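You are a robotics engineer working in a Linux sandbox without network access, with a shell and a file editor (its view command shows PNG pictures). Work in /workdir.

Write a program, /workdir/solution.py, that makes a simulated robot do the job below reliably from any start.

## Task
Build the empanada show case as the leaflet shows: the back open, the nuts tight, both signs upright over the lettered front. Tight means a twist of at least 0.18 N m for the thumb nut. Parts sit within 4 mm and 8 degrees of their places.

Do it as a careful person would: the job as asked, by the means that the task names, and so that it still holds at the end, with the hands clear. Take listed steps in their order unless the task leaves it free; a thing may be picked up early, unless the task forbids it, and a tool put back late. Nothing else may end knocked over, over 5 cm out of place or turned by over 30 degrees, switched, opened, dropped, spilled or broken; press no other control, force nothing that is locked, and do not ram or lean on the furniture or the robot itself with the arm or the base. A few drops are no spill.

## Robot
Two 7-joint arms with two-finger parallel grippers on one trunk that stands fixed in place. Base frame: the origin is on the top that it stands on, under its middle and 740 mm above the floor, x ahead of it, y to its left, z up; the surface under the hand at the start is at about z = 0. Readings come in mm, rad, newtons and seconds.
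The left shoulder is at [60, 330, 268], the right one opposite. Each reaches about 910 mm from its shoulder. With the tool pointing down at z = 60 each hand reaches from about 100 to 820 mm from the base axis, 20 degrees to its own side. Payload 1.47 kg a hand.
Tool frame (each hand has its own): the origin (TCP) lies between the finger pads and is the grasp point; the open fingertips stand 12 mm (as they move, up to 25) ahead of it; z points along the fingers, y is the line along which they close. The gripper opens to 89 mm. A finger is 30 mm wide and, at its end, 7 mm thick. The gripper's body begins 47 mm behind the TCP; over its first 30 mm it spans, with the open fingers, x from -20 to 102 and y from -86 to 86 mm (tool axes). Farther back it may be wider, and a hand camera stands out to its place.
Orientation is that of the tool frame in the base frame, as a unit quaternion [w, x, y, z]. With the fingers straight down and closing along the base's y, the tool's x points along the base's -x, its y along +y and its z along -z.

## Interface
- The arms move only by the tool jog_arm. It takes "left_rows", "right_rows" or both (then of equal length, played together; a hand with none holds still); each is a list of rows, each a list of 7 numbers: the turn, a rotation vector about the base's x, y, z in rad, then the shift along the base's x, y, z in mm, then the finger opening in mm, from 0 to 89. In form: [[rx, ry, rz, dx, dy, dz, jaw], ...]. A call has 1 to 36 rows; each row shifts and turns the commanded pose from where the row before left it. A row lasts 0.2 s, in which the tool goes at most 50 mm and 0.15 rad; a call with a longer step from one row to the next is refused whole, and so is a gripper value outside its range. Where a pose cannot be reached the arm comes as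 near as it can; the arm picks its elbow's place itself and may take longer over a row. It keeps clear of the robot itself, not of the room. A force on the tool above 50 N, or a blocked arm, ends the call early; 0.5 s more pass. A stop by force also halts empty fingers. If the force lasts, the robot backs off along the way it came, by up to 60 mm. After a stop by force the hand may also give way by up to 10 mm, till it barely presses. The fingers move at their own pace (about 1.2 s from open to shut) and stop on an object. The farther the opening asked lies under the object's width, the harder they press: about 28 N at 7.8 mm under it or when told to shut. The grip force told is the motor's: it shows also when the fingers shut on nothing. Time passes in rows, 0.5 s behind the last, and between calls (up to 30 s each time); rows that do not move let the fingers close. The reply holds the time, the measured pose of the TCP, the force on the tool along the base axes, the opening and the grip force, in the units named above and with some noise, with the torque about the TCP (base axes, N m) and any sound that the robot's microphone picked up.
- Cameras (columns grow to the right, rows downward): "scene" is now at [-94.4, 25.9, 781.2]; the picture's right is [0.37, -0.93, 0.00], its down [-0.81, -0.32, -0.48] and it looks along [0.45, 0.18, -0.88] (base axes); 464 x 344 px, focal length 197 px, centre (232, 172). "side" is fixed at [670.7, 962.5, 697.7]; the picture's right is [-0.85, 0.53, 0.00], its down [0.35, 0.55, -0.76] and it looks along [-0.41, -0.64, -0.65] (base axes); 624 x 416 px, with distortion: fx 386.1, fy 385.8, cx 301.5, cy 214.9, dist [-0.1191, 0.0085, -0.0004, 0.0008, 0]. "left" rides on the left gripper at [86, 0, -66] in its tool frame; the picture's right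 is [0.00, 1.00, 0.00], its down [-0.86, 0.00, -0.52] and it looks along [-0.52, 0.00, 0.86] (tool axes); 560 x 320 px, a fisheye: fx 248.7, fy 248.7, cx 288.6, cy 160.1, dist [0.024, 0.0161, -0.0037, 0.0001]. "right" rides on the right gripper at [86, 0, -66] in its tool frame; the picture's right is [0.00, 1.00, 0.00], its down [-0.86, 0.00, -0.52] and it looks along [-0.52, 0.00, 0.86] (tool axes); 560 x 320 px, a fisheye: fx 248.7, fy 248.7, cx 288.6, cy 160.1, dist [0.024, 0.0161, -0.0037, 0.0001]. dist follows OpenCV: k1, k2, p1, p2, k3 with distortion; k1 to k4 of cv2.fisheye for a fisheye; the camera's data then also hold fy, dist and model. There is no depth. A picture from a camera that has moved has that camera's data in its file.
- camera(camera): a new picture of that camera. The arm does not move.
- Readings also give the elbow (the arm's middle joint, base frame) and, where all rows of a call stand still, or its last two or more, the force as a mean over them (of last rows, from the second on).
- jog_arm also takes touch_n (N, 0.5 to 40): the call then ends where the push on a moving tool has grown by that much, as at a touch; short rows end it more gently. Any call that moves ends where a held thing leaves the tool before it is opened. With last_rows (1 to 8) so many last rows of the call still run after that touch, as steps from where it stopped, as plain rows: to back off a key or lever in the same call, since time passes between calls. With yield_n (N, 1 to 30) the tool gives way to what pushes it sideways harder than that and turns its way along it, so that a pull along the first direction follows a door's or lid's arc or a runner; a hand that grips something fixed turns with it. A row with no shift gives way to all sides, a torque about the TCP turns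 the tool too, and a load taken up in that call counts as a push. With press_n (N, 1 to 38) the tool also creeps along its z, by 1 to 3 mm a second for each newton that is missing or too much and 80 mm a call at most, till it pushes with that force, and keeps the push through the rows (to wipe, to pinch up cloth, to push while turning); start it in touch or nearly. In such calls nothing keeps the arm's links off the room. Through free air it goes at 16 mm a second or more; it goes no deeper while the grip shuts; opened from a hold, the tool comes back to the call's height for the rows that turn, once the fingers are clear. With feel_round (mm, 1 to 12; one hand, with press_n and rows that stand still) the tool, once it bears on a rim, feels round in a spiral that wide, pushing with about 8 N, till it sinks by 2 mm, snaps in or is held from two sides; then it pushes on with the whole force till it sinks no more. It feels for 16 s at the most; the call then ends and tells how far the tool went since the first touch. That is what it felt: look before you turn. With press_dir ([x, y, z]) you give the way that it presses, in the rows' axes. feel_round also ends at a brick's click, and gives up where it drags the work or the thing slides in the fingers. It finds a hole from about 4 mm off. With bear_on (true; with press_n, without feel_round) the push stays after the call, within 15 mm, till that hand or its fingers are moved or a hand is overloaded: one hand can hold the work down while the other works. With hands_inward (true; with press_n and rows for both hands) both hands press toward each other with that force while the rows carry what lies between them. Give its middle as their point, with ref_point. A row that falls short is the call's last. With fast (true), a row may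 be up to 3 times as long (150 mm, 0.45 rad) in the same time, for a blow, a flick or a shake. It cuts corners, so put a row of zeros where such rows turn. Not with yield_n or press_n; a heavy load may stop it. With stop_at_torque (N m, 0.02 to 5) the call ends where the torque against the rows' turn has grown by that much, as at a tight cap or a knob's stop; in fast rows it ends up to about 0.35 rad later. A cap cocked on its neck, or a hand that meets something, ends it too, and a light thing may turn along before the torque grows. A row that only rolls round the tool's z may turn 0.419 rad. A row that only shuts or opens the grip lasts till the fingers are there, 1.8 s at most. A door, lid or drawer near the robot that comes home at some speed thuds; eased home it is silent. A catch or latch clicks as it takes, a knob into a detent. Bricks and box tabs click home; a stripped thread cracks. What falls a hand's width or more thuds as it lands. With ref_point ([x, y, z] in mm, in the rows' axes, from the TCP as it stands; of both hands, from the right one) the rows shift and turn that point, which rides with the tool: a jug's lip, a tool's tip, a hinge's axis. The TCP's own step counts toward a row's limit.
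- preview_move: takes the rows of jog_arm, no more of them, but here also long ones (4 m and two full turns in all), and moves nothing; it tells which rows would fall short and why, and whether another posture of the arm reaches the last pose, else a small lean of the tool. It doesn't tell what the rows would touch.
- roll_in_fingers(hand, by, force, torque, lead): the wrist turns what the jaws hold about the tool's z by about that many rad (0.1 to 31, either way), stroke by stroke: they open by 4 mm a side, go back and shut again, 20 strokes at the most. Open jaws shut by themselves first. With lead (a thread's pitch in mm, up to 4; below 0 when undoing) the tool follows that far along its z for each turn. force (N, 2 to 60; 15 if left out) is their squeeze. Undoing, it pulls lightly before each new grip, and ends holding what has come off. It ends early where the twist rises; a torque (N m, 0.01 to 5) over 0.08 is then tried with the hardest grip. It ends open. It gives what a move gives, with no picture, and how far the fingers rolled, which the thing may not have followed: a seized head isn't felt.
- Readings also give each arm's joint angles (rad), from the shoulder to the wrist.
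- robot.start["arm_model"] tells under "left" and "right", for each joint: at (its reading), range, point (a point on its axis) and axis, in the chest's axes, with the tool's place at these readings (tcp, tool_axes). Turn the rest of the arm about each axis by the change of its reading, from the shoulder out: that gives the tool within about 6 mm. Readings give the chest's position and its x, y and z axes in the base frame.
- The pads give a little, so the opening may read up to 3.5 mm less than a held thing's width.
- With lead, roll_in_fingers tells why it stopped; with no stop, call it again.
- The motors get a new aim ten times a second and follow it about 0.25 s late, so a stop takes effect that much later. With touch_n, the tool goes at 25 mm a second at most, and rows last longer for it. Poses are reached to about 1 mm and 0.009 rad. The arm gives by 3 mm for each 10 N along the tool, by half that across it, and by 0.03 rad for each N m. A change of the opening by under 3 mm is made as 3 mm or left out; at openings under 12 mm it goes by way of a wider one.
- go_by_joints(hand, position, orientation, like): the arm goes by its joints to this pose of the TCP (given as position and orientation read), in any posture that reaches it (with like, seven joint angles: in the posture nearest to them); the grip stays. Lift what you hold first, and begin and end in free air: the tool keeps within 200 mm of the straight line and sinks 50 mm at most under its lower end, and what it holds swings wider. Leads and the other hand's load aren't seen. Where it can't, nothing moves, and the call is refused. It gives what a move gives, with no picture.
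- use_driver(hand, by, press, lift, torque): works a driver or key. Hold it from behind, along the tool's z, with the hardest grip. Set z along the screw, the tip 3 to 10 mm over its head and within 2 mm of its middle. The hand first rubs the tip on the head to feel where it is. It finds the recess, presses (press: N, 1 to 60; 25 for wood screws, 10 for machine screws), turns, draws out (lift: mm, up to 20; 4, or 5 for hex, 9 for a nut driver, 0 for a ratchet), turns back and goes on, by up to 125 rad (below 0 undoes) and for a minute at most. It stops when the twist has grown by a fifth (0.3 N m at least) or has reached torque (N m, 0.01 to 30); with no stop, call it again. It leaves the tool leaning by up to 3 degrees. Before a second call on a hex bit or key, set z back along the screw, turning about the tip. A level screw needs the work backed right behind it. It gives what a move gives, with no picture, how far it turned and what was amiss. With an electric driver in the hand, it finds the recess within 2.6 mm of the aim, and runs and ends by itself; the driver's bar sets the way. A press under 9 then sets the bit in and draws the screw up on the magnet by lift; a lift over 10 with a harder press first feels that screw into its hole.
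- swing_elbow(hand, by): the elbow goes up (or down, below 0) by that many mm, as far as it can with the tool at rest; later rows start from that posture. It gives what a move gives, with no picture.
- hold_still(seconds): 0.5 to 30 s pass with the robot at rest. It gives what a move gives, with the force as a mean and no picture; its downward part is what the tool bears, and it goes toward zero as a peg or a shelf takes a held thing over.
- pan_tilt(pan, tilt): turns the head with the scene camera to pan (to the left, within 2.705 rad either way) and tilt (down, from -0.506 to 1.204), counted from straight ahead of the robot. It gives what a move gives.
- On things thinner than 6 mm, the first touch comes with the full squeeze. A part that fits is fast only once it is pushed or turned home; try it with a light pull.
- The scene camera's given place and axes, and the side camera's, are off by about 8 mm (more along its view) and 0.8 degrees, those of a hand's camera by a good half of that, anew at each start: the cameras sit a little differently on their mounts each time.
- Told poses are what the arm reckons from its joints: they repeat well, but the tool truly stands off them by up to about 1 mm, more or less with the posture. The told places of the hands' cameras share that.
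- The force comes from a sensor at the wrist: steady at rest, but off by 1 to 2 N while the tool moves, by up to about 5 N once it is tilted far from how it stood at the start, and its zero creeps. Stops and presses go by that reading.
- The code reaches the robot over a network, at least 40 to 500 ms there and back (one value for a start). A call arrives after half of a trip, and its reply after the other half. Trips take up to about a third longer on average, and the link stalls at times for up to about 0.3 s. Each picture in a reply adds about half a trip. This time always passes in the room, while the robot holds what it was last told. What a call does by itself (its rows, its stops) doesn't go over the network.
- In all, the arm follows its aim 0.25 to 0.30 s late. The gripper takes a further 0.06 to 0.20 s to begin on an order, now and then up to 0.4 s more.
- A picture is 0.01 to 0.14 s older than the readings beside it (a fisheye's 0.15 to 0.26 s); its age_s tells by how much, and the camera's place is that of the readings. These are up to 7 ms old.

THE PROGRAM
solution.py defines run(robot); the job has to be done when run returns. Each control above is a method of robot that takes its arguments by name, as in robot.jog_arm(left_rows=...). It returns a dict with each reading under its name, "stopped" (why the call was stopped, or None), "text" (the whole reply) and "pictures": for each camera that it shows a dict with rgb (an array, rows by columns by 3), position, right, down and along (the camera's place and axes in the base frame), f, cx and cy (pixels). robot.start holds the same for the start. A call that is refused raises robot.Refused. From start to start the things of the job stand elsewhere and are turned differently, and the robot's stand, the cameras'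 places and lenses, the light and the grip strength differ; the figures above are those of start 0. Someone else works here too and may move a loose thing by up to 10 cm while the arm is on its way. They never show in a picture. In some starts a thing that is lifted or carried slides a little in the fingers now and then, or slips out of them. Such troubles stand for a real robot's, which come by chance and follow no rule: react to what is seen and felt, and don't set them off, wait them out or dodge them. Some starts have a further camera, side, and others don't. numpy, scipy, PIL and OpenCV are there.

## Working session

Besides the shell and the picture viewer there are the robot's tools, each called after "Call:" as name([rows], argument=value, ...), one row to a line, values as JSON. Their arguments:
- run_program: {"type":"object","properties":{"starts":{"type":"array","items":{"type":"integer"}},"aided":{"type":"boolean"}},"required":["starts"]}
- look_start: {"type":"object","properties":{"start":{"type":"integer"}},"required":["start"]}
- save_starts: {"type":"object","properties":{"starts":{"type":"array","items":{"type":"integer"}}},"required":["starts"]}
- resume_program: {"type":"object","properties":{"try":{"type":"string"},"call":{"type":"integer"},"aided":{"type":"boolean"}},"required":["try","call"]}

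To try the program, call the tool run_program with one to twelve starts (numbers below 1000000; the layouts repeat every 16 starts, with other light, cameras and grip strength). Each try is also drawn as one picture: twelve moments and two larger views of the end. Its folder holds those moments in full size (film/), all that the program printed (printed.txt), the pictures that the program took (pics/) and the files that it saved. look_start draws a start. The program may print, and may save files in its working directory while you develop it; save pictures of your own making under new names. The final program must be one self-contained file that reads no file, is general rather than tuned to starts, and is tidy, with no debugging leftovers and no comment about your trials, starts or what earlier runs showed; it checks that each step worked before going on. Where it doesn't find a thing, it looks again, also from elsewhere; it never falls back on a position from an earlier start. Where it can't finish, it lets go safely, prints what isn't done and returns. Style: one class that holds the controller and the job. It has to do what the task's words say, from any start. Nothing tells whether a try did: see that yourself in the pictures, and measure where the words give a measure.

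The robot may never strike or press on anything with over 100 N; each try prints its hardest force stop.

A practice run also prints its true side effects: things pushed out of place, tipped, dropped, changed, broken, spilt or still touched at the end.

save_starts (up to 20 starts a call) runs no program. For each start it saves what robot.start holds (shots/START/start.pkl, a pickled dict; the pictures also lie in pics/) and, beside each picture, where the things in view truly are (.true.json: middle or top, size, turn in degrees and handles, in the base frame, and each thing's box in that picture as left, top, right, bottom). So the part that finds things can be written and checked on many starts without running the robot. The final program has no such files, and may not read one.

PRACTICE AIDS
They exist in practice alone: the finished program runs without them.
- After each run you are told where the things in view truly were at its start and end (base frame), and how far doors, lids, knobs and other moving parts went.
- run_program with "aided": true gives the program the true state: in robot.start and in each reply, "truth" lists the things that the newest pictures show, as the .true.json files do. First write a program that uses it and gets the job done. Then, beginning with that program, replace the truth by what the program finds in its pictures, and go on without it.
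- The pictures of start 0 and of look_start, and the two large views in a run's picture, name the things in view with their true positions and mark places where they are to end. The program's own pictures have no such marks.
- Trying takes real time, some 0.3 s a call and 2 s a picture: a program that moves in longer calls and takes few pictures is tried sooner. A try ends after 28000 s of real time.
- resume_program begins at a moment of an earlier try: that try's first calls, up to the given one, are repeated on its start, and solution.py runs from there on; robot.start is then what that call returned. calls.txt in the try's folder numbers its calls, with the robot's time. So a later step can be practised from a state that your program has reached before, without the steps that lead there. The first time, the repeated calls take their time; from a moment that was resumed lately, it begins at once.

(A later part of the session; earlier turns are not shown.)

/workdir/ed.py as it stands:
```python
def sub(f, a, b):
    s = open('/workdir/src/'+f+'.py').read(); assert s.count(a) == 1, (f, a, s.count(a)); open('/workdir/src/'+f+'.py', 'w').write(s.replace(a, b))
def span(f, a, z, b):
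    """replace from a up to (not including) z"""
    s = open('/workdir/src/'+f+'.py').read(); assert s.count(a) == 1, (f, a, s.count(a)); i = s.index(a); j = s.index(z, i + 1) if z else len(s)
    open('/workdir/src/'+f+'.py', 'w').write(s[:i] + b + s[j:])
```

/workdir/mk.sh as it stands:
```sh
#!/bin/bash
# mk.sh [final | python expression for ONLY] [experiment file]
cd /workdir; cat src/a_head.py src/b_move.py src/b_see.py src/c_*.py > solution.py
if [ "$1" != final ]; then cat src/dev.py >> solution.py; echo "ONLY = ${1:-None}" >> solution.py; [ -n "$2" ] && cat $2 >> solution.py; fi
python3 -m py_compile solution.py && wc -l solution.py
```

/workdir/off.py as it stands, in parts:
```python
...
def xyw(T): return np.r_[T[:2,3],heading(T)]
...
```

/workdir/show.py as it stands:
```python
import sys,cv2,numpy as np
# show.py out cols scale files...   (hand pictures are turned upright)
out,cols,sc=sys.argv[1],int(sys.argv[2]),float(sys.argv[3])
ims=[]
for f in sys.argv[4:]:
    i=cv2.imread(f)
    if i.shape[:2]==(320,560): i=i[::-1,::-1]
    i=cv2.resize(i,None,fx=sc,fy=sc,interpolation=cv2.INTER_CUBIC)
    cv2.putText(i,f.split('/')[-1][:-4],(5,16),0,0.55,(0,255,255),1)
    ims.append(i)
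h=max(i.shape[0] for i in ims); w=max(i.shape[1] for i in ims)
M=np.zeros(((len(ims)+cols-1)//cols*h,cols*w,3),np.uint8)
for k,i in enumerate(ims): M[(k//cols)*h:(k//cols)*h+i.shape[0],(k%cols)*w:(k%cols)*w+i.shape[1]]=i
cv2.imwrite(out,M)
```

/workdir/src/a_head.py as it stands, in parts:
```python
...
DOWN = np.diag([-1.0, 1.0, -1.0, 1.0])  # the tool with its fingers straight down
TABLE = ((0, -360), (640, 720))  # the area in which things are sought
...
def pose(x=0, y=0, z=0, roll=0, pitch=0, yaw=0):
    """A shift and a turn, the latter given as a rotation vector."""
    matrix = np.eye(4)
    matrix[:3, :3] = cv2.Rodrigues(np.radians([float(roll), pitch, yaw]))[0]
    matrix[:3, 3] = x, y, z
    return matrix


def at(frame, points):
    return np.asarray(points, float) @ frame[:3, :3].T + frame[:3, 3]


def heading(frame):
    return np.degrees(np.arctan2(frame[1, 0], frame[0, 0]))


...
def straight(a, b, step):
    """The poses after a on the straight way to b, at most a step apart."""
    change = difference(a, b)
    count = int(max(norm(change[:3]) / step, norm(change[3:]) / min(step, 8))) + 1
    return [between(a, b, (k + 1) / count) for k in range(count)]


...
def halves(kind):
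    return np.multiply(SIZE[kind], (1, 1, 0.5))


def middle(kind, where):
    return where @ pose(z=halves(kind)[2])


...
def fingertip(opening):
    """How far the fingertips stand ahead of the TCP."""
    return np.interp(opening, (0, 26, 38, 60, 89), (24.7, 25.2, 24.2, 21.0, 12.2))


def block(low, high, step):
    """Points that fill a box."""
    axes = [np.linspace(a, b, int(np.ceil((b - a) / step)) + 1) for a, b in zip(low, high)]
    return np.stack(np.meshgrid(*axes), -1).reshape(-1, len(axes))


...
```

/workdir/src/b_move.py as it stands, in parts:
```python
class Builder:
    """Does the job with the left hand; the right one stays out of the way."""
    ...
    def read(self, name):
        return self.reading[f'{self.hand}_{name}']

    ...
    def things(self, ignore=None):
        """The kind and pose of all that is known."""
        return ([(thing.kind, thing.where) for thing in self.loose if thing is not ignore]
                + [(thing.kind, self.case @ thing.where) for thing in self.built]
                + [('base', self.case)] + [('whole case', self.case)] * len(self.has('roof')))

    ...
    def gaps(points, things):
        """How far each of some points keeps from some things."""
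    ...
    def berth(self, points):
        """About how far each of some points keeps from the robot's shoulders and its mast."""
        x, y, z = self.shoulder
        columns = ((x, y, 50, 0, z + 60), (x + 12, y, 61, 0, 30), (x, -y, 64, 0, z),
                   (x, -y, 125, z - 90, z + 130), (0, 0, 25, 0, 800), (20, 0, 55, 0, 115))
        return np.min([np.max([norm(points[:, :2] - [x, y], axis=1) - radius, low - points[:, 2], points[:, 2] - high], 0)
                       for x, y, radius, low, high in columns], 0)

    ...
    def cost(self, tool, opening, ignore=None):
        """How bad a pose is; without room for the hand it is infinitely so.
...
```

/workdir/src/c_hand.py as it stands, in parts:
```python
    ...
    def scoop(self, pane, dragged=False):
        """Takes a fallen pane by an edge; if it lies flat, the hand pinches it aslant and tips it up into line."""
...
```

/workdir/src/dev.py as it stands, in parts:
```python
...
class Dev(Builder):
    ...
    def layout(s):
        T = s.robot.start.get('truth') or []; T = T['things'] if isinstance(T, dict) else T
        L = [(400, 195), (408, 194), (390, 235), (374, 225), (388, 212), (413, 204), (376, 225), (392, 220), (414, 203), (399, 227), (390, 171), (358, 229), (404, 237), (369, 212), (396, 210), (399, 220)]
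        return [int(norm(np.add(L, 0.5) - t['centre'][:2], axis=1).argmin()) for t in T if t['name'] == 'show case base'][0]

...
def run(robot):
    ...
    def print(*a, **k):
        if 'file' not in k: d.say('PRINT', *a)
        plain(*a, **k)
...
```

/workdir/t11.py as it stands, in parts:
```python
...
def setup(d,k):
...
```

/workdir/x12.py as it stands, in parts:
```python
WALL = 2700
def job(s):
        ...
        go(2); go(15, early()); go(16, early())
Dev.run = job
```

```bash
cd /workdir && cat > t12.py <<'E'
from t11 import *
s,pane=setup('039_start148',0); s.brink=-80; self=s
print([(k,w[:2,3].round(),round(heading(w))) for k,w in s.things() if 'pane' in k or k=='roof']); print(pane.where)
centre = middle(pane.kind, pane.where); start = pose(*centre[:3, 3], yaw=heading(centre))
half, thickness, depth = halves(pane.kind)
plate = block((-half, -depth, 0), (half, depth, 0), 24)
bends = [pose(x, y, thickness, yaw=heading(start) + turn) for turn in (0, 40, -40) for x, y in block((0, 480), (max(0, start[0, 3]), TABLE[1][1]), 60)]
ends = [pose(self.brink + depth - 32, y, thickness, yaw=turn) for y in (540, 620) for turn in (90, -90)]
grasps = [pose(z=thickness + fingertip(50) + 1, yaw=turn) @ DOWN for turn in range(0, 360, 30)]
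def way(stops, step): return [where for a, b in zip([start, *stops], stops) for where in straight(a, b, step)]
def rubs(stops):
    points = np.vstack([at(where, plate) for where in way(stops, 40)])
    close = (self.gaps(points, self.things(pane)) < 3) | (self.berth(points) < 10)
    return close.sum() + sum(map(apart, [start, *stops], stops)) / 100
print(len(plate),[round(self.cost(start@g,50,pane),0) for g in grasps])
for stops in sorted(itertools.product(bends, ends), key=rubs)[:6]:
    print(round(rubs(stops)),xyw(stops[0]),xyw(stops[1]),[round(max(self.cost(where @ grasp, 50, pane) for where in [start, *way(stops, 40)[::2]]),0) for grasp in grasps])
E
python3 t12.py; python3 show.py tmp/a.png 2 1 runs/039_start148/v02[03].png
```

```text
[('roof', array([501., 510.]), -119), ('pane rack', array([153., 534.]), -64), ('long pane', array([193., 554.]), -64), ('short pane', array([ 93., 555.]), -64), ('short pane', array([318., 590.]), -63)]
[[  0.45   0.06  -0.89 317.59]
 [ -0.89   0.03  -0.45 589.97]
 [  0.     1.     0.07   2.45]
 [  0.     0.     0.     1.  ]]
36 [inf, inf, inf, np.float64(58.0), inf, inf, inf, inf, np.float64(30.0), np.float64(12.0), np.float64(32.0), inf]
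29 [211.98 720.   -63.35] [-53. 620. -90.] [inf, inf, inf, inf, inf, inf, inf, inf, inf, inf, inf, inf]
29 [ 211.98  720.   -103.35] [-53. 620. -90.] [inf, inf, inf, inf, inf, inf, inf, inf, inf, np.float64(40.0), inf, inf]
32 [264.98 720.   -23.35] [-53. 620. -90.] [inf, inf, inf, inf, inf, inf, inf, inf, inf, inf, inf, inf]
32 [ 264.98  720.   -103.35] [-53. 620. -90.] [inf, inf, inf, inf, inf, inf, inf, inf, inf, inf, inf, inf]
33 [ 158.99  720.   -103.35] [-53. 620. -90.] [inf, inf, inf, inf, inf, inf, inf, inf, inf, inf, np.float64(40.0), inf]
34 [264.98 720.   -63.35] [-53. 620. -90.] [inf, inf, inf, inf, inf, inf, inf, inf, inf, inf, inf, inf]
```

View /workdir/tmp/a.png

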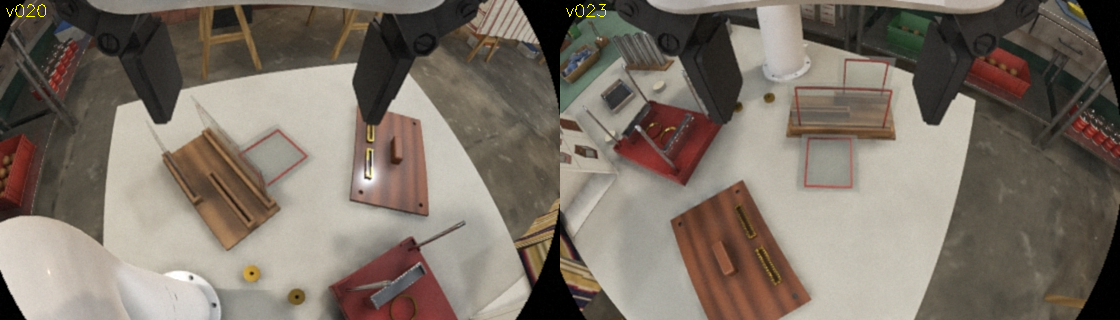

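```bash
cd /workdir && cat > e4.py <<'E'
from ed import *
sub('c_hand', '''        bends = [pose(x, y, thickness, yaw=heading(start) + turn) for turn in (0, 40, -40)
                 for x, y in block((0, 480), (max(0, start[0, 3]), TABLE[1][1]), 60)]
        ends = [pose(self.brink + depth - 32, y, thickness, yaw=turn) for y in (540, 620) for turn in (90, -90)]
''', '''        ends = [pose(self.brink + depth - 32, y, thickness, yaw=turn) for y in (540, 620, 700) for turn in (90, -90)]
        routes = [(pose(x, y, thickness, yaw=heading(like)), end) for end in ends for like in (start, end)
                  for x, y in block((0, 490), (max(0, start[0, 3]), 730), 60)]
''')
sub('c_hand', "sorted(itertools.product(bends, ends), key=rubs)[:6]", "sorted(routes, key=rubs)[:10]")
E
python3 e4.py; cat > t12.py <<'E'
from t11 import *
for d,k in (('038_start125',-1),('039_start146',0),('039_start148',0),('039_start142',1),('039_start144',0)):
    s,t=setup(d,k); s.brink=-80; t0=time.time(); print(d,middle(t.kind,t.where)[:3,3])
    try: s.scoop(t)
    except Trouble as e: print('  ',e)
    print('   %.0fs'%(time.time()-t0))
E
python3 t12.py 2>&1 | grep -v "go_over 0 of"
```

```text
038_start125 [105.93 563.77   2.  ]
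  go_over 1 of 1 opening 50 cost 3 [105.93 563.77  27.45] slant 0
  route [ 96. 563.] [ 48. 556.] [  0. 550.] [-24. 545.] [-48. 541.] [-53.   540.    27.45]
  go_over 20 of 48 opening 23 cost 24 [-114.69  527.5    10.71] slant 57
   4s
039_start146 [300.52 717.39   2.  ]
  go_over 1 of 1 opening 50 cost 1 [300.52 717.39  27.45] slant 0
  route [291. 718.] [244. 722.] [197. 726.] [150. 730.] [102. 723.] [ 53. 716.] [  5. 709.] [-43. 701.] [-53.   700.    27.45]
  go_over 20 of 48 opening 23 cost 24 [-114.69  662.5    10.71] slant 57
   5s
039_start148 [264.98 563.57   6.49]
  go_over 1 of 1 opening 50 cost 12 [264.98 563.57  31.94] slant 0
  route [265. 573.] [265. 622.] [265. 671.] [265. 720.] [225. 726.] [176. 722.] [126. 717.] [ 76. 712.] [ 26. 708.] [-23. 703.] [-53.   700.    27.45]
  go_over 20 of 48 opening 23 cost 24 [-114.69  662.5    10.72] slant 57
   5s
039_start142 [ 44.38 653.49   2.  ]
  go_over 1 of 1 opening 50 cost 0 [ 44.38 653.49  27.45] slant 0
  route [ 36. 657.] [ -8. 674.] [-45. 696.] [-53.   700.    27.45]
  go_over 20 of 48 opening 23 cost 25 [-114.49  698.99   10.71] slant 57
   3s
039_start144 [-13.27 580.94   2.  ]
  go_over 1 of 1 opening 50 cost 0 [-13.27 580.94  27.45] slant 0
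  route [-10. 588.] [ -6. 611.] [-20. 614.] [-33. 616.] [-47. 619.] [-53.   620.    27.45]
  go_over 20 of 48 opening 23 cost 23 [-114.69  657.5    10.71] slant 57
   3s
```

```bash
cd /workdir && sed -i 's/for y in (540, 620, 700) for turn/for y in (540, 610, 680) for turn/; s/(max(0, start\[0, 3\]), 730), 60)/(max(0, start[0, 3]), TABLE[1][1]), 60)/' src/c_hand.py && python3 t12.py 2>&1 | grep -v "go_over 0 of" | grep -A3 148 ; python3 - <<'E'
t=open('/workdir/x12.py').read().replace('WALL = 2700','WALL = 5000').replace('Dev.run = job','Dev.run = lambda s: job(s) if s.layout() in (14, 0, 2) else Builder.run(s)')
open('/workdir/x13.py','w').write(t)
E
./mk.sh None x13.py
```

```text
039_start148 [264.98 563.57   6.49]
  go_over 1 of 1 opening 50 cost 12 [264.98 563.57  31.94] slant 0
  route [265. 573.] [265. 622.] [265. 671.] [265. 720.] [217. 714.] [169. 708.] [120. 702.] [ 72. 696.] [ 24. 690.] [-24. 684.] [-53.   680.    27.45]
  go_over 20 of 48 opening 23 cost 24 [-114.69  642.5    10.72] slant 57
1923 solution.py
```

Call:
run_program(starts=[150,151,152,153,154,155,156,157,159,158,160,162], aided=true)

```text
start 150: the program ran to its end; ended at 2244 s after 1130 calls; force stops 0; side effects: none; picture: runs/040_start150/film.png
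truly, at the start (base frame, mm): show case base middle [376.0, 225.0, 84.0], turned -81.0 degrees; tea light middle [317.0, 41.0, 8.0], turned -80.0 degrees; tea light middle [443.0, 31.0, 8.0], turned -82.0 degrees; warming tray middle [291.0, -137.0, 10.0], turned -97.0 degrees; slotted post middle [119.0, 19.0, 68.0], turned -93.0 degrees; slotted post middle [116.0, -41.0, 68.0], turned -93.0 degrees; slotted post middle [113.0, -101.0, 68.0], turned -93.0 degrees; slotted post middle [109.0, -161.0, 68.0], turned -93.0 degrees; long pane middle [254.0, 547.0, 67.0], turned -79.0 degrees; short pane middle [218.0, 495.0, 67.0], turned -79.0 degrees; short pane middle [157.0, 575.0, 67.0], turned -79.0 degrees; show case roof middle [423.0, 542.0, 17.0], turned -70.0 degrees; black flavour sign middle [182.0, 61.0, 30.0], turned -84.0 degrees; yellow flavour sign middle [229.0, 66.0, 30.0], turned -84.0 degrees; thumb nut middle [170.0, 375.0, 7.0], turned -75.0 degrees; thumb nut middle [221.0, 301.0, 7.0], turned -99.0 degrees
truly, at the end (base frame, mm): show case base middle [375.0, 225.0, 84.0], turned -82.0 degrees; tea light middle [372.0, 252.0, 35.0], turned -27.0 degrees; tea light middle [379.0, 197.0, 35.0], turned 0.0 degrees; warming tray middle [375.0, 225.0, 63.0], turned -82.0 degrees; slotted post middle [329.0, 115.0, 87.0], turned -82.0 degrees; slotted post middle [451.0, 132.0, 87.0], turned -82.0 degrees; slotted post middle [421.0, 335.0, 87.0], turned 98.0 degrees; slotted post middle [299.0, 317.0, 87.0], turned 8.0 degrees; long pane middle [314.0, 216.0, 86.0], turned -82.0 degrees; short pane middle [360.0, 326.0, 86.0], turned -172.0 degrees; short pane middle [390.0, 123.0, 86.0], turned 8.0 degrees; show case roof middle [375.0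, 225.0, 164.0], turned -82.0 degrees; black flavour sign middle [318.0, 260.0, 177.0], turned -82.0 degrees; yellow flavour sign middle [329.0, 175.0, 177.0], turned -82.0 degrees; thumb nut middle [328.0, 115.0, 161.0], turned -168.0 degrees; thumb nut middle [422.0, 335.0, 161.0], turned 138.0 degrees
tray: the tray left the fingers
nut: the nut left the fingers
post: the post left the fingers
nut: the nut left the fingers
The show case is built.
built 17
end 2243.7 ['yellow sign']

start 151: the program ran to its end; ended at 2099 s after 1103 calls; force stops 0; side effects: none; picture: runs/040_start151/film.png
truly, at the start (base frame, mm): show case base middle [392.0, 220.0, 84.0], turned -80.0 degrees; tea light middle [326.0, -6.0, 8.0], turned -98.0 degrees; tea light middle [420.0, 23.0, 8.0], turned -78.0 degrees; warming tray middle [425.0, -137.0, 10.0], turned -80.0 degrees; slotted post middle [128.0, -20.0, 68.0], turned -93.0 degrees; slotted post middle [125.0, -80.0, 68.0], turned -93.0 degrees; slotted post middle [121.0, -140.0, 68.0], turned -93.0 degrees; slotted post middle [118.0, -200.0, 68.0], turned -93.0 degrees; long pane middle [217.0, 520.0, 67.0], turned -81.0 degrees; short pane middle [179.0, 468.0, 67.0], turned -81.0 degrees; short pane middle [120.0, 550.0, 67.0], turned -81.0 degrees; show case roof middle [471.0, 535.0, 17.0], turned -73.0 degrees; black flavour sign middle [196.0, 71.0, 30.0], turned -87.0 degrees; yellow flavour sign middle [244.0, 74.0, 30.0], turned -87.0 degrees; thumb nut middle [175.0, 358.0, 7.0], turned -86.0 degrees; thumb nut middle [313.0, 387.0, 7.0], turned -122.0 degrees
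truly, at the end (base frame, mm): show case base middle [392.0, 220.0, 84.0], turned -80.0 degrees; tea light middle [387.0, 247.0, 35.0], turned 20.0 degrees; tea light middle [397.0, 193.0, 35.0], turned -85.0 degrees; warming tray middle [393.0, 219.0, 63.0], turned -80.0 degrees; slotted post middle [349.0, 109.0, 87.0], turned -79.0 degrees; slotted post middle [471.0, 130.0, 87.0], turned -80.0 degrees; slotted post middle [435.0, 330.0, 87.0], turned 10.0 degrees; slotted post middle [314.0, 309.0, 87.0], turned -80.0 degrees; long pane middle [332.0, 209.0, 86.0], turned -80.0 degrees; short pane middle [375.0, 319.0, 86.0], turned -170.0 degrees; short pane middle [411.0, 120.0, 86.0], turned 9.0 degrees; show case roof middle [392.0, 221.0, 164.0], turned -81.0 degrees; black flavour sign middle [334.0, 253.0, 177.0], turned -80.0 degrees; yellow flavour sign middle [348.0, 170.0, 177.0], turned -81.0 degrees; thumb nut middle [471.0, 130.0, 161.0], turned -16.0 degrees; thumb nut middle [348.0, 109.0, 161.0], turned 179.0 degrees
tea light: the tea light is not where it was
nut: the nut left the fingers
post: the arm could not reach
post: the arm could not reach
post: the arm could not reach
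post: the arm could not reach
nut: the nut left the fingers
The show case is built.
built 17
end 2098.3 ['yellow sign']

start 152: the program ran to its end; ended at 1456 s after 837 calls; force stops 0; side effects: none; picture: runs/040_start152/film.png
truly, at the start (base frame, mm): show case base middle [414.0, 203.0, 84.0], turned -92.0 degrees; tea light middle [299.0, 2.0, 8.0], turned -80.0 degrees; tea light middle [398.0, 35.0, 8.0], turned -62.0 degrees; warming tray middle [385.0, -123.0, 10.0], turned -109.0 degrees; slotted post middle [123.0, -12.0, 68.0], turned -58.0 degrees; slotted post middle [154.0, -63.0, 68.0], turned -58.0 degrees; slotted post middle [186.0, -114.0, 68.0], turned -58.0 degrees; slotted post middle [218.0, -165.0, 68.0], turned -58.0 degrees; long pane middle [254.0, 542.0, 67.0], turned -97.0 degrees; short pane middle [204.0, 502.0, 67.0], turned -97.0 degrees; short pane middle [170.0, 597.0, 67.0], turned -97.0 degrees; show case roof middle [455.0, 498.0, 17.0], turned -91.0 degrees; black flavour sign middle [180.0, 91.0, 30.0], turned -83.0 degrees; yellow flavour sign middle [228.0, 97.0, 30.0], turned -83.0 degrees; thumb nut middle [267.0, 228.0, 7.0], turned -79.0 degrees; thumb nut middle [229.0, 304.0, 7.0], turned -60.0 degrees
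truly, at the end (base frame, mm): show case base middle [413.0, 203.0, 84.0], turned -92.0 degrees; tea light middle [412.0, 175.0, 35.0], turned -53.0 degrees; tea light middle [415.0, 229.0, 35.0], turned -62.0 degrees; warming tray middle [414.0, 201.0, 63.0], turned -92.0 degrees; slotted post middle [346.0, 103.0, 87.0], turned -2.0 degrees; slotted post middle [470.0, 98.0, 87.0], turned -91.0 degrees; slotted post middle [480.0, 302.0, 87.0], turned 87.0 degrees; slotted post middle [355.0, 307.0, 87.0], turned -2.0 degrees; long pane middle [351.0, 205.0, 86.0], turned -92.0 degrees; short pane middle [417.0, 304.0, 86.0], turned 178.0 degrees; short pane middle [408.0, 100.0, 86.0], turned 178.0 degrees; show case roof middle [414.0, 202.0, 164.0], turned -92.0 degrees; black flavour sign middle [364.0, 246.0, 177.0], turned -92.0 degrees; yellow flavour sign middle [360.0, 162.0, 177.0], turned -92.0 degrees; thumb nut middle [471.0, 98.0, 161.0], turned 60.0 degrees; thumb nut middle [480.0, 302.0, 161.0], turned 141.0 degrees
nut: the nut left the fingers
The show case is built.
built 17
end 1456.1 ['yellow sign']

start 153: the program ran to its end; ended at 2519 s after 1867 calls; force stops 0; side effects: none; picture: runs/040_start153/film.png
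truly, at the start (base frame, mm): show case base middle [399.0, 227.0, 84.0], turned -100.0 degrees; tea light middle [288.0, 12.0, 8.0], turned -91.0 degrees; tea light middle [471.0, 15.0, 8.0], turned -75.0 degrees; warming tray middle [416.0, -127.0, 10.0], turned -59.0 degrees; slotted post middle [176.0, -55.0, 68.0], turned -78.0 degrees; slotted post middle [188.0, -114.0, 68.0], turned -78.0 degrees; slotted post middle [200.0, -173.0, 68.0], turned -78.0 degrees; slotted post middle [212.0, -231.0, 68.0], turned -78.0 degrees; long pane middle [234.0, 547.0, 67.0], turned -65.0 degrees; short pane middle [211.0, 487.0, 67.0], turned -65.0 degrees; short pane middle [133.0, 551.0, 67.0], turned -65.0 degrees; show case roof middle [443.0, 542.0, 17.0], turned -96.0 degrees; black flavour sign middle [184.0, 102.0, 30.0], turned -85.0 degrees; yellow flavour sign middle [232.0, 107.0, 30.0], turned -85.0 degrees; thumb nut middle [258.0, 308.0, 7.0], turned -60.0 degrees; thumb nut middle [127.0, 250.0, 7.0], turned -74.0 degrees
truly, at the end (base frame, mm): show case base middle [399.0, 227.0, 84.0], turned -100.0 degrees; tea light middle [394.0, 198.0, 35.0], turned -86.0 degrees; tea light middle [404.0, 254.0, 35.0], turned -10.0 degrees; warming tray middle [398.0, 226.0, 63.0], turned -100.0 degrees; slotted post middle [320.0, 136.0, 87.0], turned -9.0 degrees; slotted post middle [443.0, 115.0, 87.0], turned -99.0 degrees; slotted post middle [477.0, 316.0, 87.0], turned 80.0 degrees; slotted post middle [355.0, 337.0, 87.0], turned -10.0 degrees; long pane middle [337.0, 236.0, 86.0], turned -100.0 degrees; short pane middle [416.0, 327.0, 86.0], turned 170.0 degrees; short pane middle [383.0, 125.0, 86.0], turned -10.0 degrees; show case roof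 middle [400.0, 227.0, 164.0], turned -100.0 degrees; black flavour sign middle [184.0, 102.0, 30.0], turned -85.0 degrees; yellow flavour sign middle [232.0, 106.0, 30.0], turned -85.0 degrees; thumb nut middle [443.0, 116.0, 161.0], turned -104.0 degrees; thumb nut middle [151.0, 314.0, 13.0], turned -28.0 degrees
tray: the tray is not where it was
nut: the nut left the fingers
nut: the nut is not where it was
nut: the fingers missed the nut
nut: the arm could not reach
nut: the arm could not reach
nut: the arm could not reach
post: the post left the fingers
nut: the arm could not reach
nut: the arm could not reach
nut: the arm could not reach
nut: the arm could not reach
nut: the arm could not reach
nut: the arm could not reach
GAVE UP nut 
nut: the arm could not reach
nut: the arm could not reach
nut: the arm could not reach
nut: the arm could not reach
WALL
built 13
end 2496.9 ['nut']

start 154: the program ran to its end; ended at 1877 s after 872 calls; force stops 0; side effects: none; picture: runs/040_start154/film.png
truly, at the start (base frame, mm): show case base middle [390.0, 171.0, 84.0], turned -101.0 degrees; tea light middle [270.0, -39.0, 8.0], turned -85.0 degrees; tea light middle [339.0, -7.0, 8.0], turned -66.0 degrees; warming tray middle [421.0, -172.0, 10.0], turned -63.0 degrees; slotted post middle [166.0, -83.0, 68.0], turned -123.0 degrees; slotted post middle [133.0, -133.0, 68.0], turned -123.0 degrees; slotted post middle [100.0, -183.0, 68.0], turned -123.0 degrees; slotted post middle [68.0, -233.0, 68.0], turned -123.0 degrees; long pane middle [250.0, 479.0, 67.0], turned -88.0 degrees; short pane middle [207.0, 432.0, 67.0], turned -88.0 degrees; short pane middle [159.0, 521.0, 67.0], turned -88.0 degrees; show case roof middle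 [439.0, 464.0, 17.0], turned -61.0 degrees; black flavour sign middle [168.0, 60.0, 30.0], turned -109.0 degrees; yellow flavour sign middle [214.0, 45.0, 30.0], turned -109.0 degrees; thumb nut middle [251.0, 265.0, 7.0], turned -94.0 degrees; thumb nut middle [178.0, 289.0, 7.0], turned -111.0 degrees
truly, at the end (base frame, mm): show case base middle [390.0, 171.0, 84.0], turned -101.0 degrees; tea light middle [386.0, 144.0, 35.0], turned -21.0 degrees; tea light middle [396.0, 199.0, 35.0], turned 27.0 degrees; warming tray middle [391.0, 171.0, 63.0], turned -101.0 degrees; slotted post middle [310.0, 83.0, 87.0], turned -100.0 degrees; slotted post middle [432.0, 60.0, 87.0], turned -101.0 degrees; slotted post middle [471.0, 259.0, 87.0], turned -102.0 degrees; slotted post middle [349.0, 283.0, 87.0], turned -101.0 degrees; long pane middle [329.0, 182.0, 86.0], turned -101.0 degrees; short pane middle [410.0, 272.0, 86.0], turned 169.0 degrees; short pane middle [371.0, 72.0, 86.0], turned 169.0 degrees; show case roof middle [391.0, 171.0, 164.0], turned -101.0 degrees; black flavour sign middle [348.0, 223.0, 177.0], turned -101.0 degrees; yellow flavour sign middle [332.0, 139.0, 177.0], turned -101.0 degrees; thumb nut middle [470.0, 259.0, 161.0], turned 65.0 degrees; thumb nut middle [349.0, 283.0, 161.0], turned 28.0 degrees
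nut: the nut is not where it was
The show case is built.
built 17
end 1875.8 ['yellow sign']

start 155: the program ran to its end; ended at 1662 s after 898 calls; force stops 0; side effects: none; picture: runs/040_start155/film.png
truly, at the start (base frame, mm): show case base middle [358.0, 229.0, 84.0], turned -88.0 degrees; tea light middle [271.0, 40.0, 8.0], turned -80.0 degrees; tea light middle [355.0, 36.0, 8.0], turned -94.0 degrees; warming tray middle [342.0, -82.0, 10.0], turned -102.0 degrees; slotted post middle [210.0, -76.0, 68.0], turned -125.0 degrees; slotted post middle [176.0, -125.0, 68.0], turned -125.0 degrees; slotted post middle [142.0, -175.0, 68.0], turned -125.0 degrees; slotted post middle [108.0, -224.0, 68.0], turned -125.0 degrees; long pane middle [201.0, 524.0, 67.0], turned -99.0 degrees; short pane middle [150.0, 487.0, 67.0], turned -99.0 degrees; short pane middle [118.0, 582.0, 67.0], turned -99.0 degrees; show case roof middle [459.0, 507.0, 17.0], turned -93.0 degrees; black flavour sign middle [141.0, 74.0, 30.0], turned -128.0 degrees; yellow flavour sign middle [179.0, 45.0, 30.0], turned -128.0 degrees; thumb nut middle [62.0, 245.0, 7.0], turned -99.0 degrees; thumb nut middle [197.0, 300.0, 7.0], turned -88.0 degrees
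truly, at the end (base frame, mm): show case base middle [357.0, 229.0, 84.0], turned -88.0 degrees; tea light middle [358.0, 201.0, 35.0], turned -13.0 degrees; tea light middle [357.0, 256.0, 35.0], turned -93.0 degrees; warming tray middle [359.0, 227.0, 63.0], turned -88.0 degrees; slotted post middle [298.0, 126.0, 87.0], turned -88.0 degrees; slotted post middle [422.0, 130.0, 87.0], turned -89.0 degrees; slotted post middle [417.0, 333.0, 87.0], turned -89.0 degrees; slotted post middle [292.0, 329.0, 87.0], turned -89.0 degrees; long pane middle [295.0, 227.0, 86.0], turned -89.0 degrees; short pane middle [354.0, 331.0, 86.0], turned -179.0 degrees; short pane middle [359.0, 129.0, 86.0], turned -178.0 degrees; show case roof middle [359.0, 230.0, 164.0], turned -88.0 degrees; black flavour sign middle [306.0, 271.0, 177.0], turned -88.0 degrees; yellow flavour sign middle [308.0, 186.0, 177.0], turned -88.0 degrees; thumb nut middle [293.0, 330.0, 161.0], turned 71.0 degrees; thumb nut middle [417.0, 333.0, 161.0], turned -96.0 degrees
tea light: the tea light is not where it was
The show case is built.
built 17
end 1661.6 ['yellow sign']

start 156: the program ran to its end; ended at 1523 s after 849 calls; force stops 0; side effects: none; picture: runs/040_start156/film.png
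truly, at the start (base frame, mm): show case base middle [404.0, 237.0, 84.0], turned -88.0 degrees; tea light middle [270.0, 126.0, 8.0], turned -109.0 degrees; tea light middle [312.0, 62.0, 8.0], turned -85.0 degrees; warming tray middle [388.0, -96.0, 10.0], turned -120.0 degrees; slotted post middle [216.0, -44.0, 68.0], turned -96.0 degrees; slotted post middle [210.0, -103.0, 68.0], turned -96.0 degrees; slotted post middle [203.0, -163.0, 68.0], turned -96.0 degrees; slotted post middle [197.0, -223.0, 68.0], turned -96.0 degrees; long pane middle [221.0, 521.0, 67.0], turned -79.0 degrees; short pane middle [185.0, 469.0, 67.0], turned -79.0 degrees; short pane middle [125.0, 549.0, 67.0], turned -79.0 degrees; show case roof middle [384.0, 515.0, 17.0], turned -95.0 degrees; black flavour sign middle [154.0, 107.0, 30.0], turned -83.0 degrees; yellow flavour sign middle [201.0, 112.0, 30.0], turned -83.0 degrees; thumb nut middle [194.0, 355.0, 7.0], turned -118.0 degrees; thumb nut middle [259.0, 196.0, 7.0], turned -83.0 degrees
truly, at the end (base frame, mm): show case base middle [404.0, 237.0, 84.0], turned -88.0 degrees; tea light middle [404.0, 267.0, 35.0], turned 13.0 degrees; tea light middle [406.0, 208.0, 35.0], turned -74.0 degrees; warming tray middle [405.0, 238.0, 63.0], turned -88.0 degrees; slotted post middle [346.0, 133.0, 87.0], turned -88.0 degrees; slotted post middle [469.0, 138.0, 87.0], turned -88.0 degrees; slotted post middle [462.0, 342.0, 87.0], turned -1.0 degrees; slotted post middle [339.0, 338.0, 87.0], turned 4.0 degrees; long pane middle [343.0, 235.0, 86.0], turned -88.0 degrees; short pane middle [401.0, 341.0, 86.0], turned -178.0 degrees; short pane middle [407.0, 136.0, 86.0], turned -178.0 degrees; show case roof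 middle [405.0, 238.0, 164.0], turned -88.0 degrees; black flavour sign middle [351.0, 278.0, 177.0], turned -88.0 degrees; yellow flavour sign middle [353.0, 194.0, 177.0], turned -88.0 degrees; thumb nut middle [470.0, 138.0, 161.0], turned 91.0 degrees; thumb nut middle [346.0, 133.0, 161.0], turned -79.0 degrees
tray: the tray left the fingers
The show case is built.
built 17
end 1522.9 ['yellow sign']

start 157: the program ran to its end; ended at 2131 s after 1017 calls; force stops 0; side effects: none; picture: runs/040_start157/film.png
truly, at the start (base frame, mm): show case base middle [369.0, 212.0, 84.0], turned -98.0 degrees; tea light middle [266.0, 29.0, 8.0], turned -97.0 degrees; tea light middle [440.0, 36.0, 8.0], turned -90.0 degrees; warming tray middle [369.0, -135.0, 10.0], turned -97.0 degrees; slotted post middle [221.0, -75.0, 68.0], turned -85.0 degrees; slotted post middle [226.0, -135.0, 68.0], turned -85.0 degrees; slotted post middle [232.0, -195.0, 68.0], turned -85.0 degrees; slotted post middle [237.0, -255.0, 68.0], turned -85.0 degrees; long pane middle [285.0, 581.0, 67.0], turned -88.0 degrees; short pane middle [241.0, 535.0, 67.0], turned -88.0 degrees; short pane middle [194.0, 624.0, 67.0], turned -88.0 degrees; show case roof middle [444.0, 514.0, 17.0], turned -75.0 degrees; black flavour sign middle [140.0, 100.0, 30.0], turned -79.0 degrees; yellow flavour sign middle [187.0, 110.0, 30.0], turned -79.0 degrees; thumb nut middle [147.0, 373.0, 7.0], turned -71.0 degrees; thumb nut middle [205.0, 336.0, 7.0], turned -68.0 degrees
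truly, at the end (base frame, mm): show case base middle [368.0, 211.0, 84.0], turned -98.0 degrees; tea light middle [362.0, 183.0, 35.0], turned -131.0 degrees; tea light middle [371.0, 238.0, 35.0], turned -84.0 degrees; warming tray middle [366.0, 210.0, 63.0], turned -98.0 degrees; slotted post middle [292.0, 119.0, 87.0], turned -97.0 degrees; slotted post middle [414.0, 102.0, 87.0], turned -101.0 degrees; slotted post middle [443.0, 303.0, 87.0], turned -99.0 degrees; slotted post middle [320.0, 322.0, 87.0], turned -99.0 degrees; long pane middle [305.0, 220.0, 86.0], turned -98.0 degrees; short pane middle [382.0, 313.0, 86.0], turned 172.0 degrees; short pane middle [352.0, 112.0, 86.0], turned 172.0 degrees; show case roof middle [367.0, 211.0, 164.0], turned -98.0 degrees; black flavour sign middle [322.0, 260.0, 177.0], turned -98.0 degrees; yellow flavour sign middle [311.0, 176.0, 177.0], turned -98.0 degrees; thumb nut middle [321.0, 321.0, 161.0], turned -33.0 degrees; thumb nut middle [292.0, 119.0, 161.0], turned 175.0 degrees
tea light: the tea light is not where it was
post: the post would not go home
post: the post would not go home
post: the post would not go home
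post: the post would not go in
The show case is built.
built 17
end 2129.9 ['yellow sign']

start 159: the program ran to its end; ended at 1899 s after 871 calls; force stops 0; side effects: none; picture: runs/040_start159/film.png
truly, at the start (base frame, mm): show case base middle [399.0, 220.0, 84.0], turned -96.0 degrees; tea light middle [446.0, 40.0, 8.0], turned -88.0 degrees; tea light middle [357.0, 32.0, 8.0], turned -100.0 degrees; warming tray middle [414.0, -92.0, 10.0], turned -95.0 degrees; slotted post middle [207.0, -43.0, 68.0], turned -115.0 degrees; slotted post middle [182.0, -97.0, 68.0], turned -115.0 degrees; slotted post middle [156.0, -152.0, 68.0], turned -115.0 degrees; slotted post middle [131.0, -206.0, 68.0], turned -115.0 degrees; long pane middle [237.0, 524.0, 67.0], turned -108.0 degrees; short pane middle [180.0, 496.0, 67.0], turned -108.0 degrees; short pane middle [165.0, 595.0, 67.0], turned -108.0 degrees; show case roof middle [470.0, 523.0, 17.0], turned -92.0 degrees; black flavour sign middle [196.0, 102.0, 30.0], turned -122.0 degrees; yellow flavour sign middle [237.0, 77.0, 30.0], turned -122.0 degrees; thumb nut middle [218.0, 366.0, 7.0], turned -122.0 degrees; thumb nut middle [252.0, 247.0, 7.0], turned -115.0 degrees
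truly, at the end (base frame, mm): show case base middle [399.0, 220.0, 84.0], turned -96.0 degrees; tea light middle [402.0, 247.0, 35.0], turned -125.0 degrees; tea light middle [394.0, 192.0, 35.0], turned -91.0 degrees; warming tray middle [398.0, 219.0, 63.0], turned -97.0 degrees; slotted post middle [326.0, 125.0, 87.0], turned -96.0 degrees; slotted post middle [449.0, 112.0, 87.0], turned -97.0 degrees; slotted post middle [471.0, 315.0, 87.0], turned -98.0 degrees; slotted post middle [348.0, 329.0, 87.0], turned -96.0 degrees; long pane middle [337.0, 226.0, 86.0], turned -96.0 degrees; short pane middle [409.0, 322.0, 86.0], turned 174.0 degrees; short pane middle [387.0, 119.0, 86.0], turned 174.0 degrees; show case roof middle [398.0, 220.0, 164.0], turned -96.0 degrees; black flavour sign middle [352.0, 267.0, 177.0], turned -96.0 degrees; yellow flavour sign middle [342.0, 185.0, 177.0], turned -97.0 degrees; thumb nut middle [471.0, 315.0, 161.0], turned -117.0 degrees; thumb nut middle [449.0, 112.0, 161.0], turned -111.0 degrees
roof: the roof left the fingers
The show case is built.
built 17
end 1898.1 ['yellow sign']

start 158: the program ran to its end; ended at 1652 s after 820 calls; force stops 0; side effects: sc pane0 on the floor; sc pane1 on the floor; picture: runs/040_start158/film.png
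truly, at the start (base frame, mm): show case base middle [396.0, 210.0, 84.0], turned -91.0 degrees; tea light middle [287.0, 32.0, 8.0], turned -79.0 degrees; tea light middle [347.0, 27.0, 8.0], turned -97.0 degrees; warming tray middle [377.0, -118.0, 10.0], turned -97.0 degrees; slotted post middle [173.0, -43.0, 68.0], turned -77.0 degrees; slotted post middle [187.0, -101.0, 68.0], turned -77.0 degrees; slotted post middle [200.0, -160.0, 68.0], turned -77.0 degrees; slotted post middle [214.0, -218.0, 68.0], turned -77.0 degrees; long pane middle [227.0, 537.0, 67.0], turned -88.0 degrees; short pane middle [183.0, 491.0, 67.0], turned -88.0 degrees; short pane middle [135.0, 579.0, 67.0], turned -88.0 degrees; show case roof middle [450.0, 537.0, 17.0], turned -65.0 degrees; black flavour sign middle [173.0, 83.0, 30.0], turned -99.0 degrees; yellow flavour sign middle [221.0, 76.0, 30.0], turned -99.0 degrees; thumb nut middle [133.0, 265.0, 7.0], turned -51.0 degrees; thumb nut middle [257.0, 369.0, 7.0], turned -104.0 degrees
truly, at the end (base frame, mm): show case base middle [396.0, 210.0, 84.0], turned -91.0 degrees; tea light middle [287.0, 32.0, 8.0], turned -79.0 degrees; tea light middle [347.0, 27.0, 8.0], turned -97.0 degrees; warming tray middle [377.0, -118.0, 10.0], turned -97.0 degrees; slotted post middle [173.0, -43.0, 68.0], turned -77.0 degrees; slotted post middle [187.0, -101.0, 68.0], turned -77.0 degrees; slotted post middle [200.0, -160.0, 68.0], turned -77.0 degrees; slotted post middle [214.0, -218.0, 68.0], turned -77.0 degrees; long pane middle [-324.0, 1031.0, -738.0], turned 19.0 degrees; short pane middle [128.0, 973.0, -738.0], turned 3.0 degrees; short pane middle [113.0, 489.0, 18.0], turned -88.0 degrees; show case roof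 middle [450.0, 537.0, 17.0], turned -65.0 degrees; black flavour sign middle [173.0, 83.0, 30.0], turned -99.0 degrees; yellow flavour sign middle [221.0, 76.0, 30.0], turned -99.0 degrees; thumb nut middle [133.0, 265.0, 7.0], turned -51.0 degrees; thumb nut middle [257.0, 369.0, 7.0], turned -104.0 degrees
OK short pane
long pane: the arm could not reach
long pane: the arm could not reach
long pane: the arm could not reach
long pane: the long pane has no free way to the table's edge
long pane: the long pane has no free way to the table's edge
long pane: the long pane has no free way to the table's edge
GAVE UP the long pane is not in place
short pane: the short pane found no way in
short pane: the fingers met something at the short pane
short pane: the fingers missed the short pane
short pane: the fingers missed the short pane
short pane: the fingers missed the short pane
short pane: the fingers missed the short pane
GAVE UP the short pane is not in place
built 0
end 1652.3 []

start 160: the program ran to its end; ended at 722 s after 399 calls; force stops 0; side effects: none; picture: runs/040_start160/film.png
truly, at the start (base frame, mm): show case base middle [400.0, 195.0, 84.0], turned -93.0 degrees; tea light middle [331.0, 29.0, 8.0], turned -100.0 degrees; tea light middle [449.0, 29.0, 8.0], turned -87.0 degrees; warming tray middle [391.0, -110.0, 10.0], turned -112.0 degrees; slotted post middle [130.0, -38.0, 68.0], turned -79.0 degrees; slotted post middle [141.0, -97.0, 68.0], turned -79.0 degrees; slotted post middle [152.0, -156.0, 68.0], turned -79.0 degrees; slotted post middle [164.0, -215.0, 68.0], turned -79.0 degrees; long pane middle [208.0, 504.0, 67.0], turned -121.0 degrees; short pane middle [146.0, 488.0, 67.0], turned -121.0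 degrees; short pane middle [154.0, 589.0, 67.0], turned -121.0 degrees; show case roof middle [456.0, 511.0, 17.0], turned -103.0 degrees; black flavour sign middle [189.0, 78.0, 30.0], turned -63.0 degrees; yellow flavour sign middle [232.0, 100.0, 30.0], turned -63.0 degrees; thumb nut middle [102.0, 246.0, 7.0], turned -112.0 degrees; thumb nut middle [252.0, 221.0, 7.0], turned -89.0 degrees
truly, at the end (base frame, mm): show case base middle [400.0, 195.0, 84.0], turned -93.0 degrees; tea light middle [331.0, 29.0, 8.0], turned -100.0 degrees; tea light middle [449.0, 29.0, 8.0], turned -87.0 degrees; warming tray middle [391.0, -110.0, 10.0], turned -112.0 degrees; slotted post middle [130.0, -38.0, 68.0], turned -79.0 degrees; slotted post middle [141.0, -97.0, 68.0], turned -79.0 degrees; slotted post middle [152.0, -156.0, 68.0], turned -79.0 degrees; slotted post middle [164.0, -215.0, 68.0], turned -79.0 degrees; long pane middle [211.0, 499.0, 67.0], turned -123.0 degrees; short pane middle [238.0, 513.0, 58.0], turned 57.0 degrees; short pane middle [166.0, 582.0, 67.0], turned -123.0 degrees; show case roof middle [456.0, 511.0, 17.0], turned -103.0 degrees; black flavour sign middle [189.0, 78.0, 30.0], turned -63.0 degrees; yellow flavour sign middle [232.0, 100.0, 30.0], turned -63.0 degrees; thumb nut middle [102.0, 246.0, 7.0], turned -112.0 degrees; thumb nut middle [252.0, 221.0, 7.0], turned -89.0 degrees
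short pane: the short pane left the fingers
OK short pane
OK long pane
short pane: the hand finds no way to the short pane
short pane: the hand finds no way to the short pane
short pane: the hand finds no way to the short pane
short pane: the hand finds no way to the short pane
short pane: the hand finds no way to the short pane
short pane: the hand finds no way to the short pane
GAVE UP the short pane is not in place
built 0
end 722.0 []

start 162: the program ran to its end; ended at 923 s after 470 calls; force stops 0; side effects: sc pane0 is still touched; picture: runs/040_start162/film.png
truly, at the start (base frame, mm): show case base middle [390.0, 235.0, 84.0], turned -84.0 degrees; tea light middle [250.0, 164.0, 8.0], turned -72.0 degrees; tea light middle [263.0, 29.0, 8.0], turned -104.0 degrees; warming tray middle [375.0, -147.0, 10.0], turned -57.0 degrees; slotted post middle [189.0, -9.0, 68.0], turned -93.0 degrees; slotted post middle [187.0, -69.0, 68.0], turned -93.0 degrees; slotted post middle [184.0, -129.0, 68.0], turned -93.0 degrees; slotted post middle [181.0, -189.0, 68.0], turned -93.0 degrees; long pane middle [241.0, 539.0, 67.0], turned -108.0 degrees; short pane middle [184.0, 510.0, 67.0], turned -108.0 degrees; short pane middle [168.0, 609.0, 67.0], turned -108.0 degrees; show case roof middle [444.0, 520.0, 17.0], turned -97.0 degrees; black flavour sign middle [133.0, 99.0, 30.0], turned -78.0 degrees; yellow flavour sign middle [179.0, 109.0, 30.0], turned -78.0 degrees; thumb nut middle [94.0, 250.0, 7.0], turned -89.0 degrees; thumb nut middle [256.0, 362.0, 7.0], turned -75.0 degrees
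truly, at the end (base frame, mm): show case base middle [390.0, 235.0, 84.0], turned -84.0 degrees; tea light middle [250.0, 164.0, 8.0], turned -72.0 degrees; tea light middle [263.0, 29.0, 8.0], turned -104.0 degrees; warming tray middle [375.0, -147.0, 10.0], turned -57.0 degrees; slotted post middle [189.0, -9.0, 68.0], turned -93.0 degrees; slotted post middle [187.0, -69.0, 68.0], turned -93.0 degrees; slotted post middle [184.0, -129.0, 68.0], turned -93.0 degrees; slotted post middle [181.0, -189.0, 68.0], turned -93.0 degrees; long pane middle [242.0, 560.0, 76.0], turned 73.0 degrees; short pane middle [184.0, 520.0, 67.0], turned 74.0 degrees; short pane middle [165.0, 618.0, 67.0], turned -107.0 degrees; show case roof middle [444.0, 520.0, 17.0], turned -97.0 degrees; black flavour sign middle [133.0, 99.0, 30.0], turned -78.0 degrees; yellow flavour sign middle [179.0, 109.0, 30.0], turned -78.0 degrees; thumb nut middle [94.0, 250.0, 7.0], turned -89.0 degrees; thumb nut middle [256.0, 362.0, 7.0], turned -75.0 degrees
short pane: the short pane is not where it was
OK short pane
long pane: the fingers met something at the long pane
long pane: the long pane found no way in
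long pane: the long pane found no way in
long pane: the long pane found no way in
long pane: the long pane found no way in
long pane: the long pane found no way in
GAVE UP the long pane is not in place
: the long pane is not in place

During handling of the above exception, another exception occurred:

Traceback (most recent call last):
  File "solution.py", line 1426, in stand
    self.enter(SIZE[rack][2] + 10)
    ~~~~~~~~~~^^^^^^^^^^^^^^^^^^^^
  File "solution.py", line 1474, in enter
    raise Trouble(f'the {self.held.kind} found no way in')
<run_path>.Trouble: the long pane found no way in

built 0
end 922.1 []
```

```bash
cd /workdir; ./lg runs/040_start153/log.txt | grep -E "=====|seek|stock|TILTED|PRINT|chose|take|any#|stand" | awk '$1>150 && $1<900' | cut -c1-210 | head -60
```

```text
 156.8 chose [287.5 12.6 31. ] slant 0 twist -51 room 26 berth 138 strain 0
 177.1 chose [393.7 199.2 58. ] slant 0 twist -78 room 10 berth 212 strain 0
 196.7 ===== tray [0. 0.]
 196.7 take tray [414.5 -126.2 0. ] slant 0 
 200.0 chose [414.5 -126.2 16.5] slant 0 twist -7 room 99 berth 195 strain 0
 206.6 PRINT tray: the tray is not where it was
 248.1 stock roof[442. 542.] tray[359. -110.] nut[197. 293.] nut[257. 308.] nut[127. 250.] nut[139. 189.] long pane short pane short pane post post post post yellow sign black sign
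 248.1 take tray [358.9 -110.1 0. ] slant 0 
 255.2 chose [358.9 -110.1 16.5] slant 0 twist -3 room 56 berth 157 strain 0
 276.7 chose [398.3 227.3 69.5] slant 0 twist -83 room 25 berth 191 strain 0
 296.0 take nut [257.4 307.6 0. ] slant 0 
 313.1 chose [260.7 301.9 30.8] slant 22 twist 128 room 12 berth 78 strain 0
 334.4 stand nut 
 350.5 chose [298.5 -8. 31.1] slant 22 twist 130 room 24 berth 131 strain 0
 366.1 take nut [138.8 188.9 0. ] slant 0 
 381.2 chose [138.8 186.9 30.8] slant 22 twist -29 room 17 berth 52 strain 0
 401.9 stand nut 
 416.6 chose [300. -93.8 30.5] slant 22 twist -30 room 26 berth 84 strain 0
 433.5 take nut [197.3 293. 0. ] slant 0 
 448.6 chose [202. 288.3 30.8] slant 22 twist -29 room 16 berth 43 strain 1
 468.8 stand nut 
 483.4 chose [355.2 22.4 30.7] slant 22 twist -89 room 25 berth 148 strain 0
 498.6 take nut [126.9 250.4 0. ] slant 0 
 511.9 chose [135.4 245.5 31.2] slant 30 twist 18 room 21 berth 12 strain 0
 531.9 stand nut 
 539.6 PRINT nut: the nut left the fingers
 575.0 seek nut [260.7 142.3 285.7]
 617.1 stock nut [299.7 -1.3 6.5] z axis [-0. -0. 1.] 
 617.1 stock nut [298.6 -91.7 6.5] z axis [0. 0. 1.] 
 617.1 stock nut [359.8 25.9 6.5] z axis [0. 0. 1.] 
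 617.1 stock nut [154.6 314.8 6.5] z axis [0. 0. 1.] 
 617.1 TILTED thumb nut [151.0,312.0,13.0] case [-43.1 -258. 13. ] 90 [-3.0,29.0]
 617.1 stock roof[442. 542.] nut[300. -1.] nut[299. -92.] nut[360. 26.] nut[155. 315.] long pane short pane short pane post post post post yellow sign black sign
 617.1 take nut [154.6 314.8 0. ] slant 0 
 632.1 chose [164.5 314.8 31.2] slant 30 twist 8 room 28 berth 7 strain 2
 642.1 PRINT nut: the nut is not where it was
 680.8 TILTED thumb nut [151.0,312.0,13.0] case [-43.2 -258. 13. ] 90 [-3.0,29.0]
 680.8 stock roof[442. 542.] nut[300. -1.] nut[299. -92.] nut[360. 26.] nut[154. 315.] long pane short pane short pane post post post post yellow sign black sign
 680.8 take nut [154.4 315.1 0. ] slant 0 
 697.3 chose [163.9 312.5 31.2] slant 30 twist -5 room 28 berth 10 strain 1
 712.9 PRINT nut: the fingers missed the nut
 756.1 TILTED thumb nut [151.0,314.0,13.0] case [-44.9 -258.3 13. ] 90 [-3.0,29.0]
 756.1 stock roof[442. 542.] nut[300. -1.] nut[298. -92.] nut[360. 26.] nut[153. 319.] long pane short pane short pane post post post post yellow sign black sign
 756.1 take nut [152.8 319.2 0. ] slant 0 
 773.2 chose [162.7 319.2 31.2] slant 30 twist 6 room 28 berth 6 strain 4
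 790.0 PRINT nut: the arm could not reach
 793.7 take nut [145.4 316.7 0. ] slant 0 
 817.5 PRINT nut: the arm could not reach
 856.6 take nut [145.4 316.7 0. ] slant 0 
 883.5 PRINT nut: the arm could not reach
```

```bash
cd /workdir && ./lg runs/040_start151/log.txt | grep -n "PRINT"; ./lg runs/040_start157/log.txt | grep -n "PRINT"; ./lg runs/040_start158/log.txt | grep -n "PRINT"
```

```text
25: 94.0 PRINT tea light: the tea light is not where it was
207: 417.0 PRINT nut: the nut left the fingers
374: 676.2 PRINT post: the arm could not reach
388: 691.0 PRINT post: the arm could not reach
404: 712.1 PRINT post: the arm could not reach
422: 735.0 PRINT post: the arm could not reach
798:1391.2 PRINT nut: the nut left the fingers
1109:2098.3 PRINT The show case is built.
58: 164.1 PRINT tea light: the tea light is not where it was
304: 627.7 PRINT post: the post would not go home
486: 901.1 PRINT post: the post would not go home
548: 969.5 PRINT post: the post would not go home
550: 971.4 PRINT post: the post would not go in
1093:2129.9 PRINT The show case is built.
87: 247.1 PRINT OK short pane
149: 402.4 PRINT long pane: the arm could not reach
161: 429.7 PRINT long pane: the arm could not reach
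174: 457.7 PRINT long pane: the arm could not reach
182: 467.7 PRINT long pane: the long pane has no free way to the table's edge
188: 482.4 PRINT long pane: the long pane has no free way to the table's edge
194: 497.6 PRINT long pane: the long pane has no free way to the table's edge
195: 497.6 PRINT GAVE UP the long pane is not in place
296: 802.0 PRINT short pane: the short pane found no way in
343: 929.6 PRINT short pane: the fingers met something at the short pane
401:1101.1 PRINT short pane: the fingers missed the short pane
458:1269.2 PRINT short pane: the fingers missed the short pane
555:1473.3 PRINT short pane: the fingers missed the short pane
614:1648.7 PRINT short pane: the fingers missed the short pane
615:1648.7 PRINT GAVE UP the short pane is not in place
```

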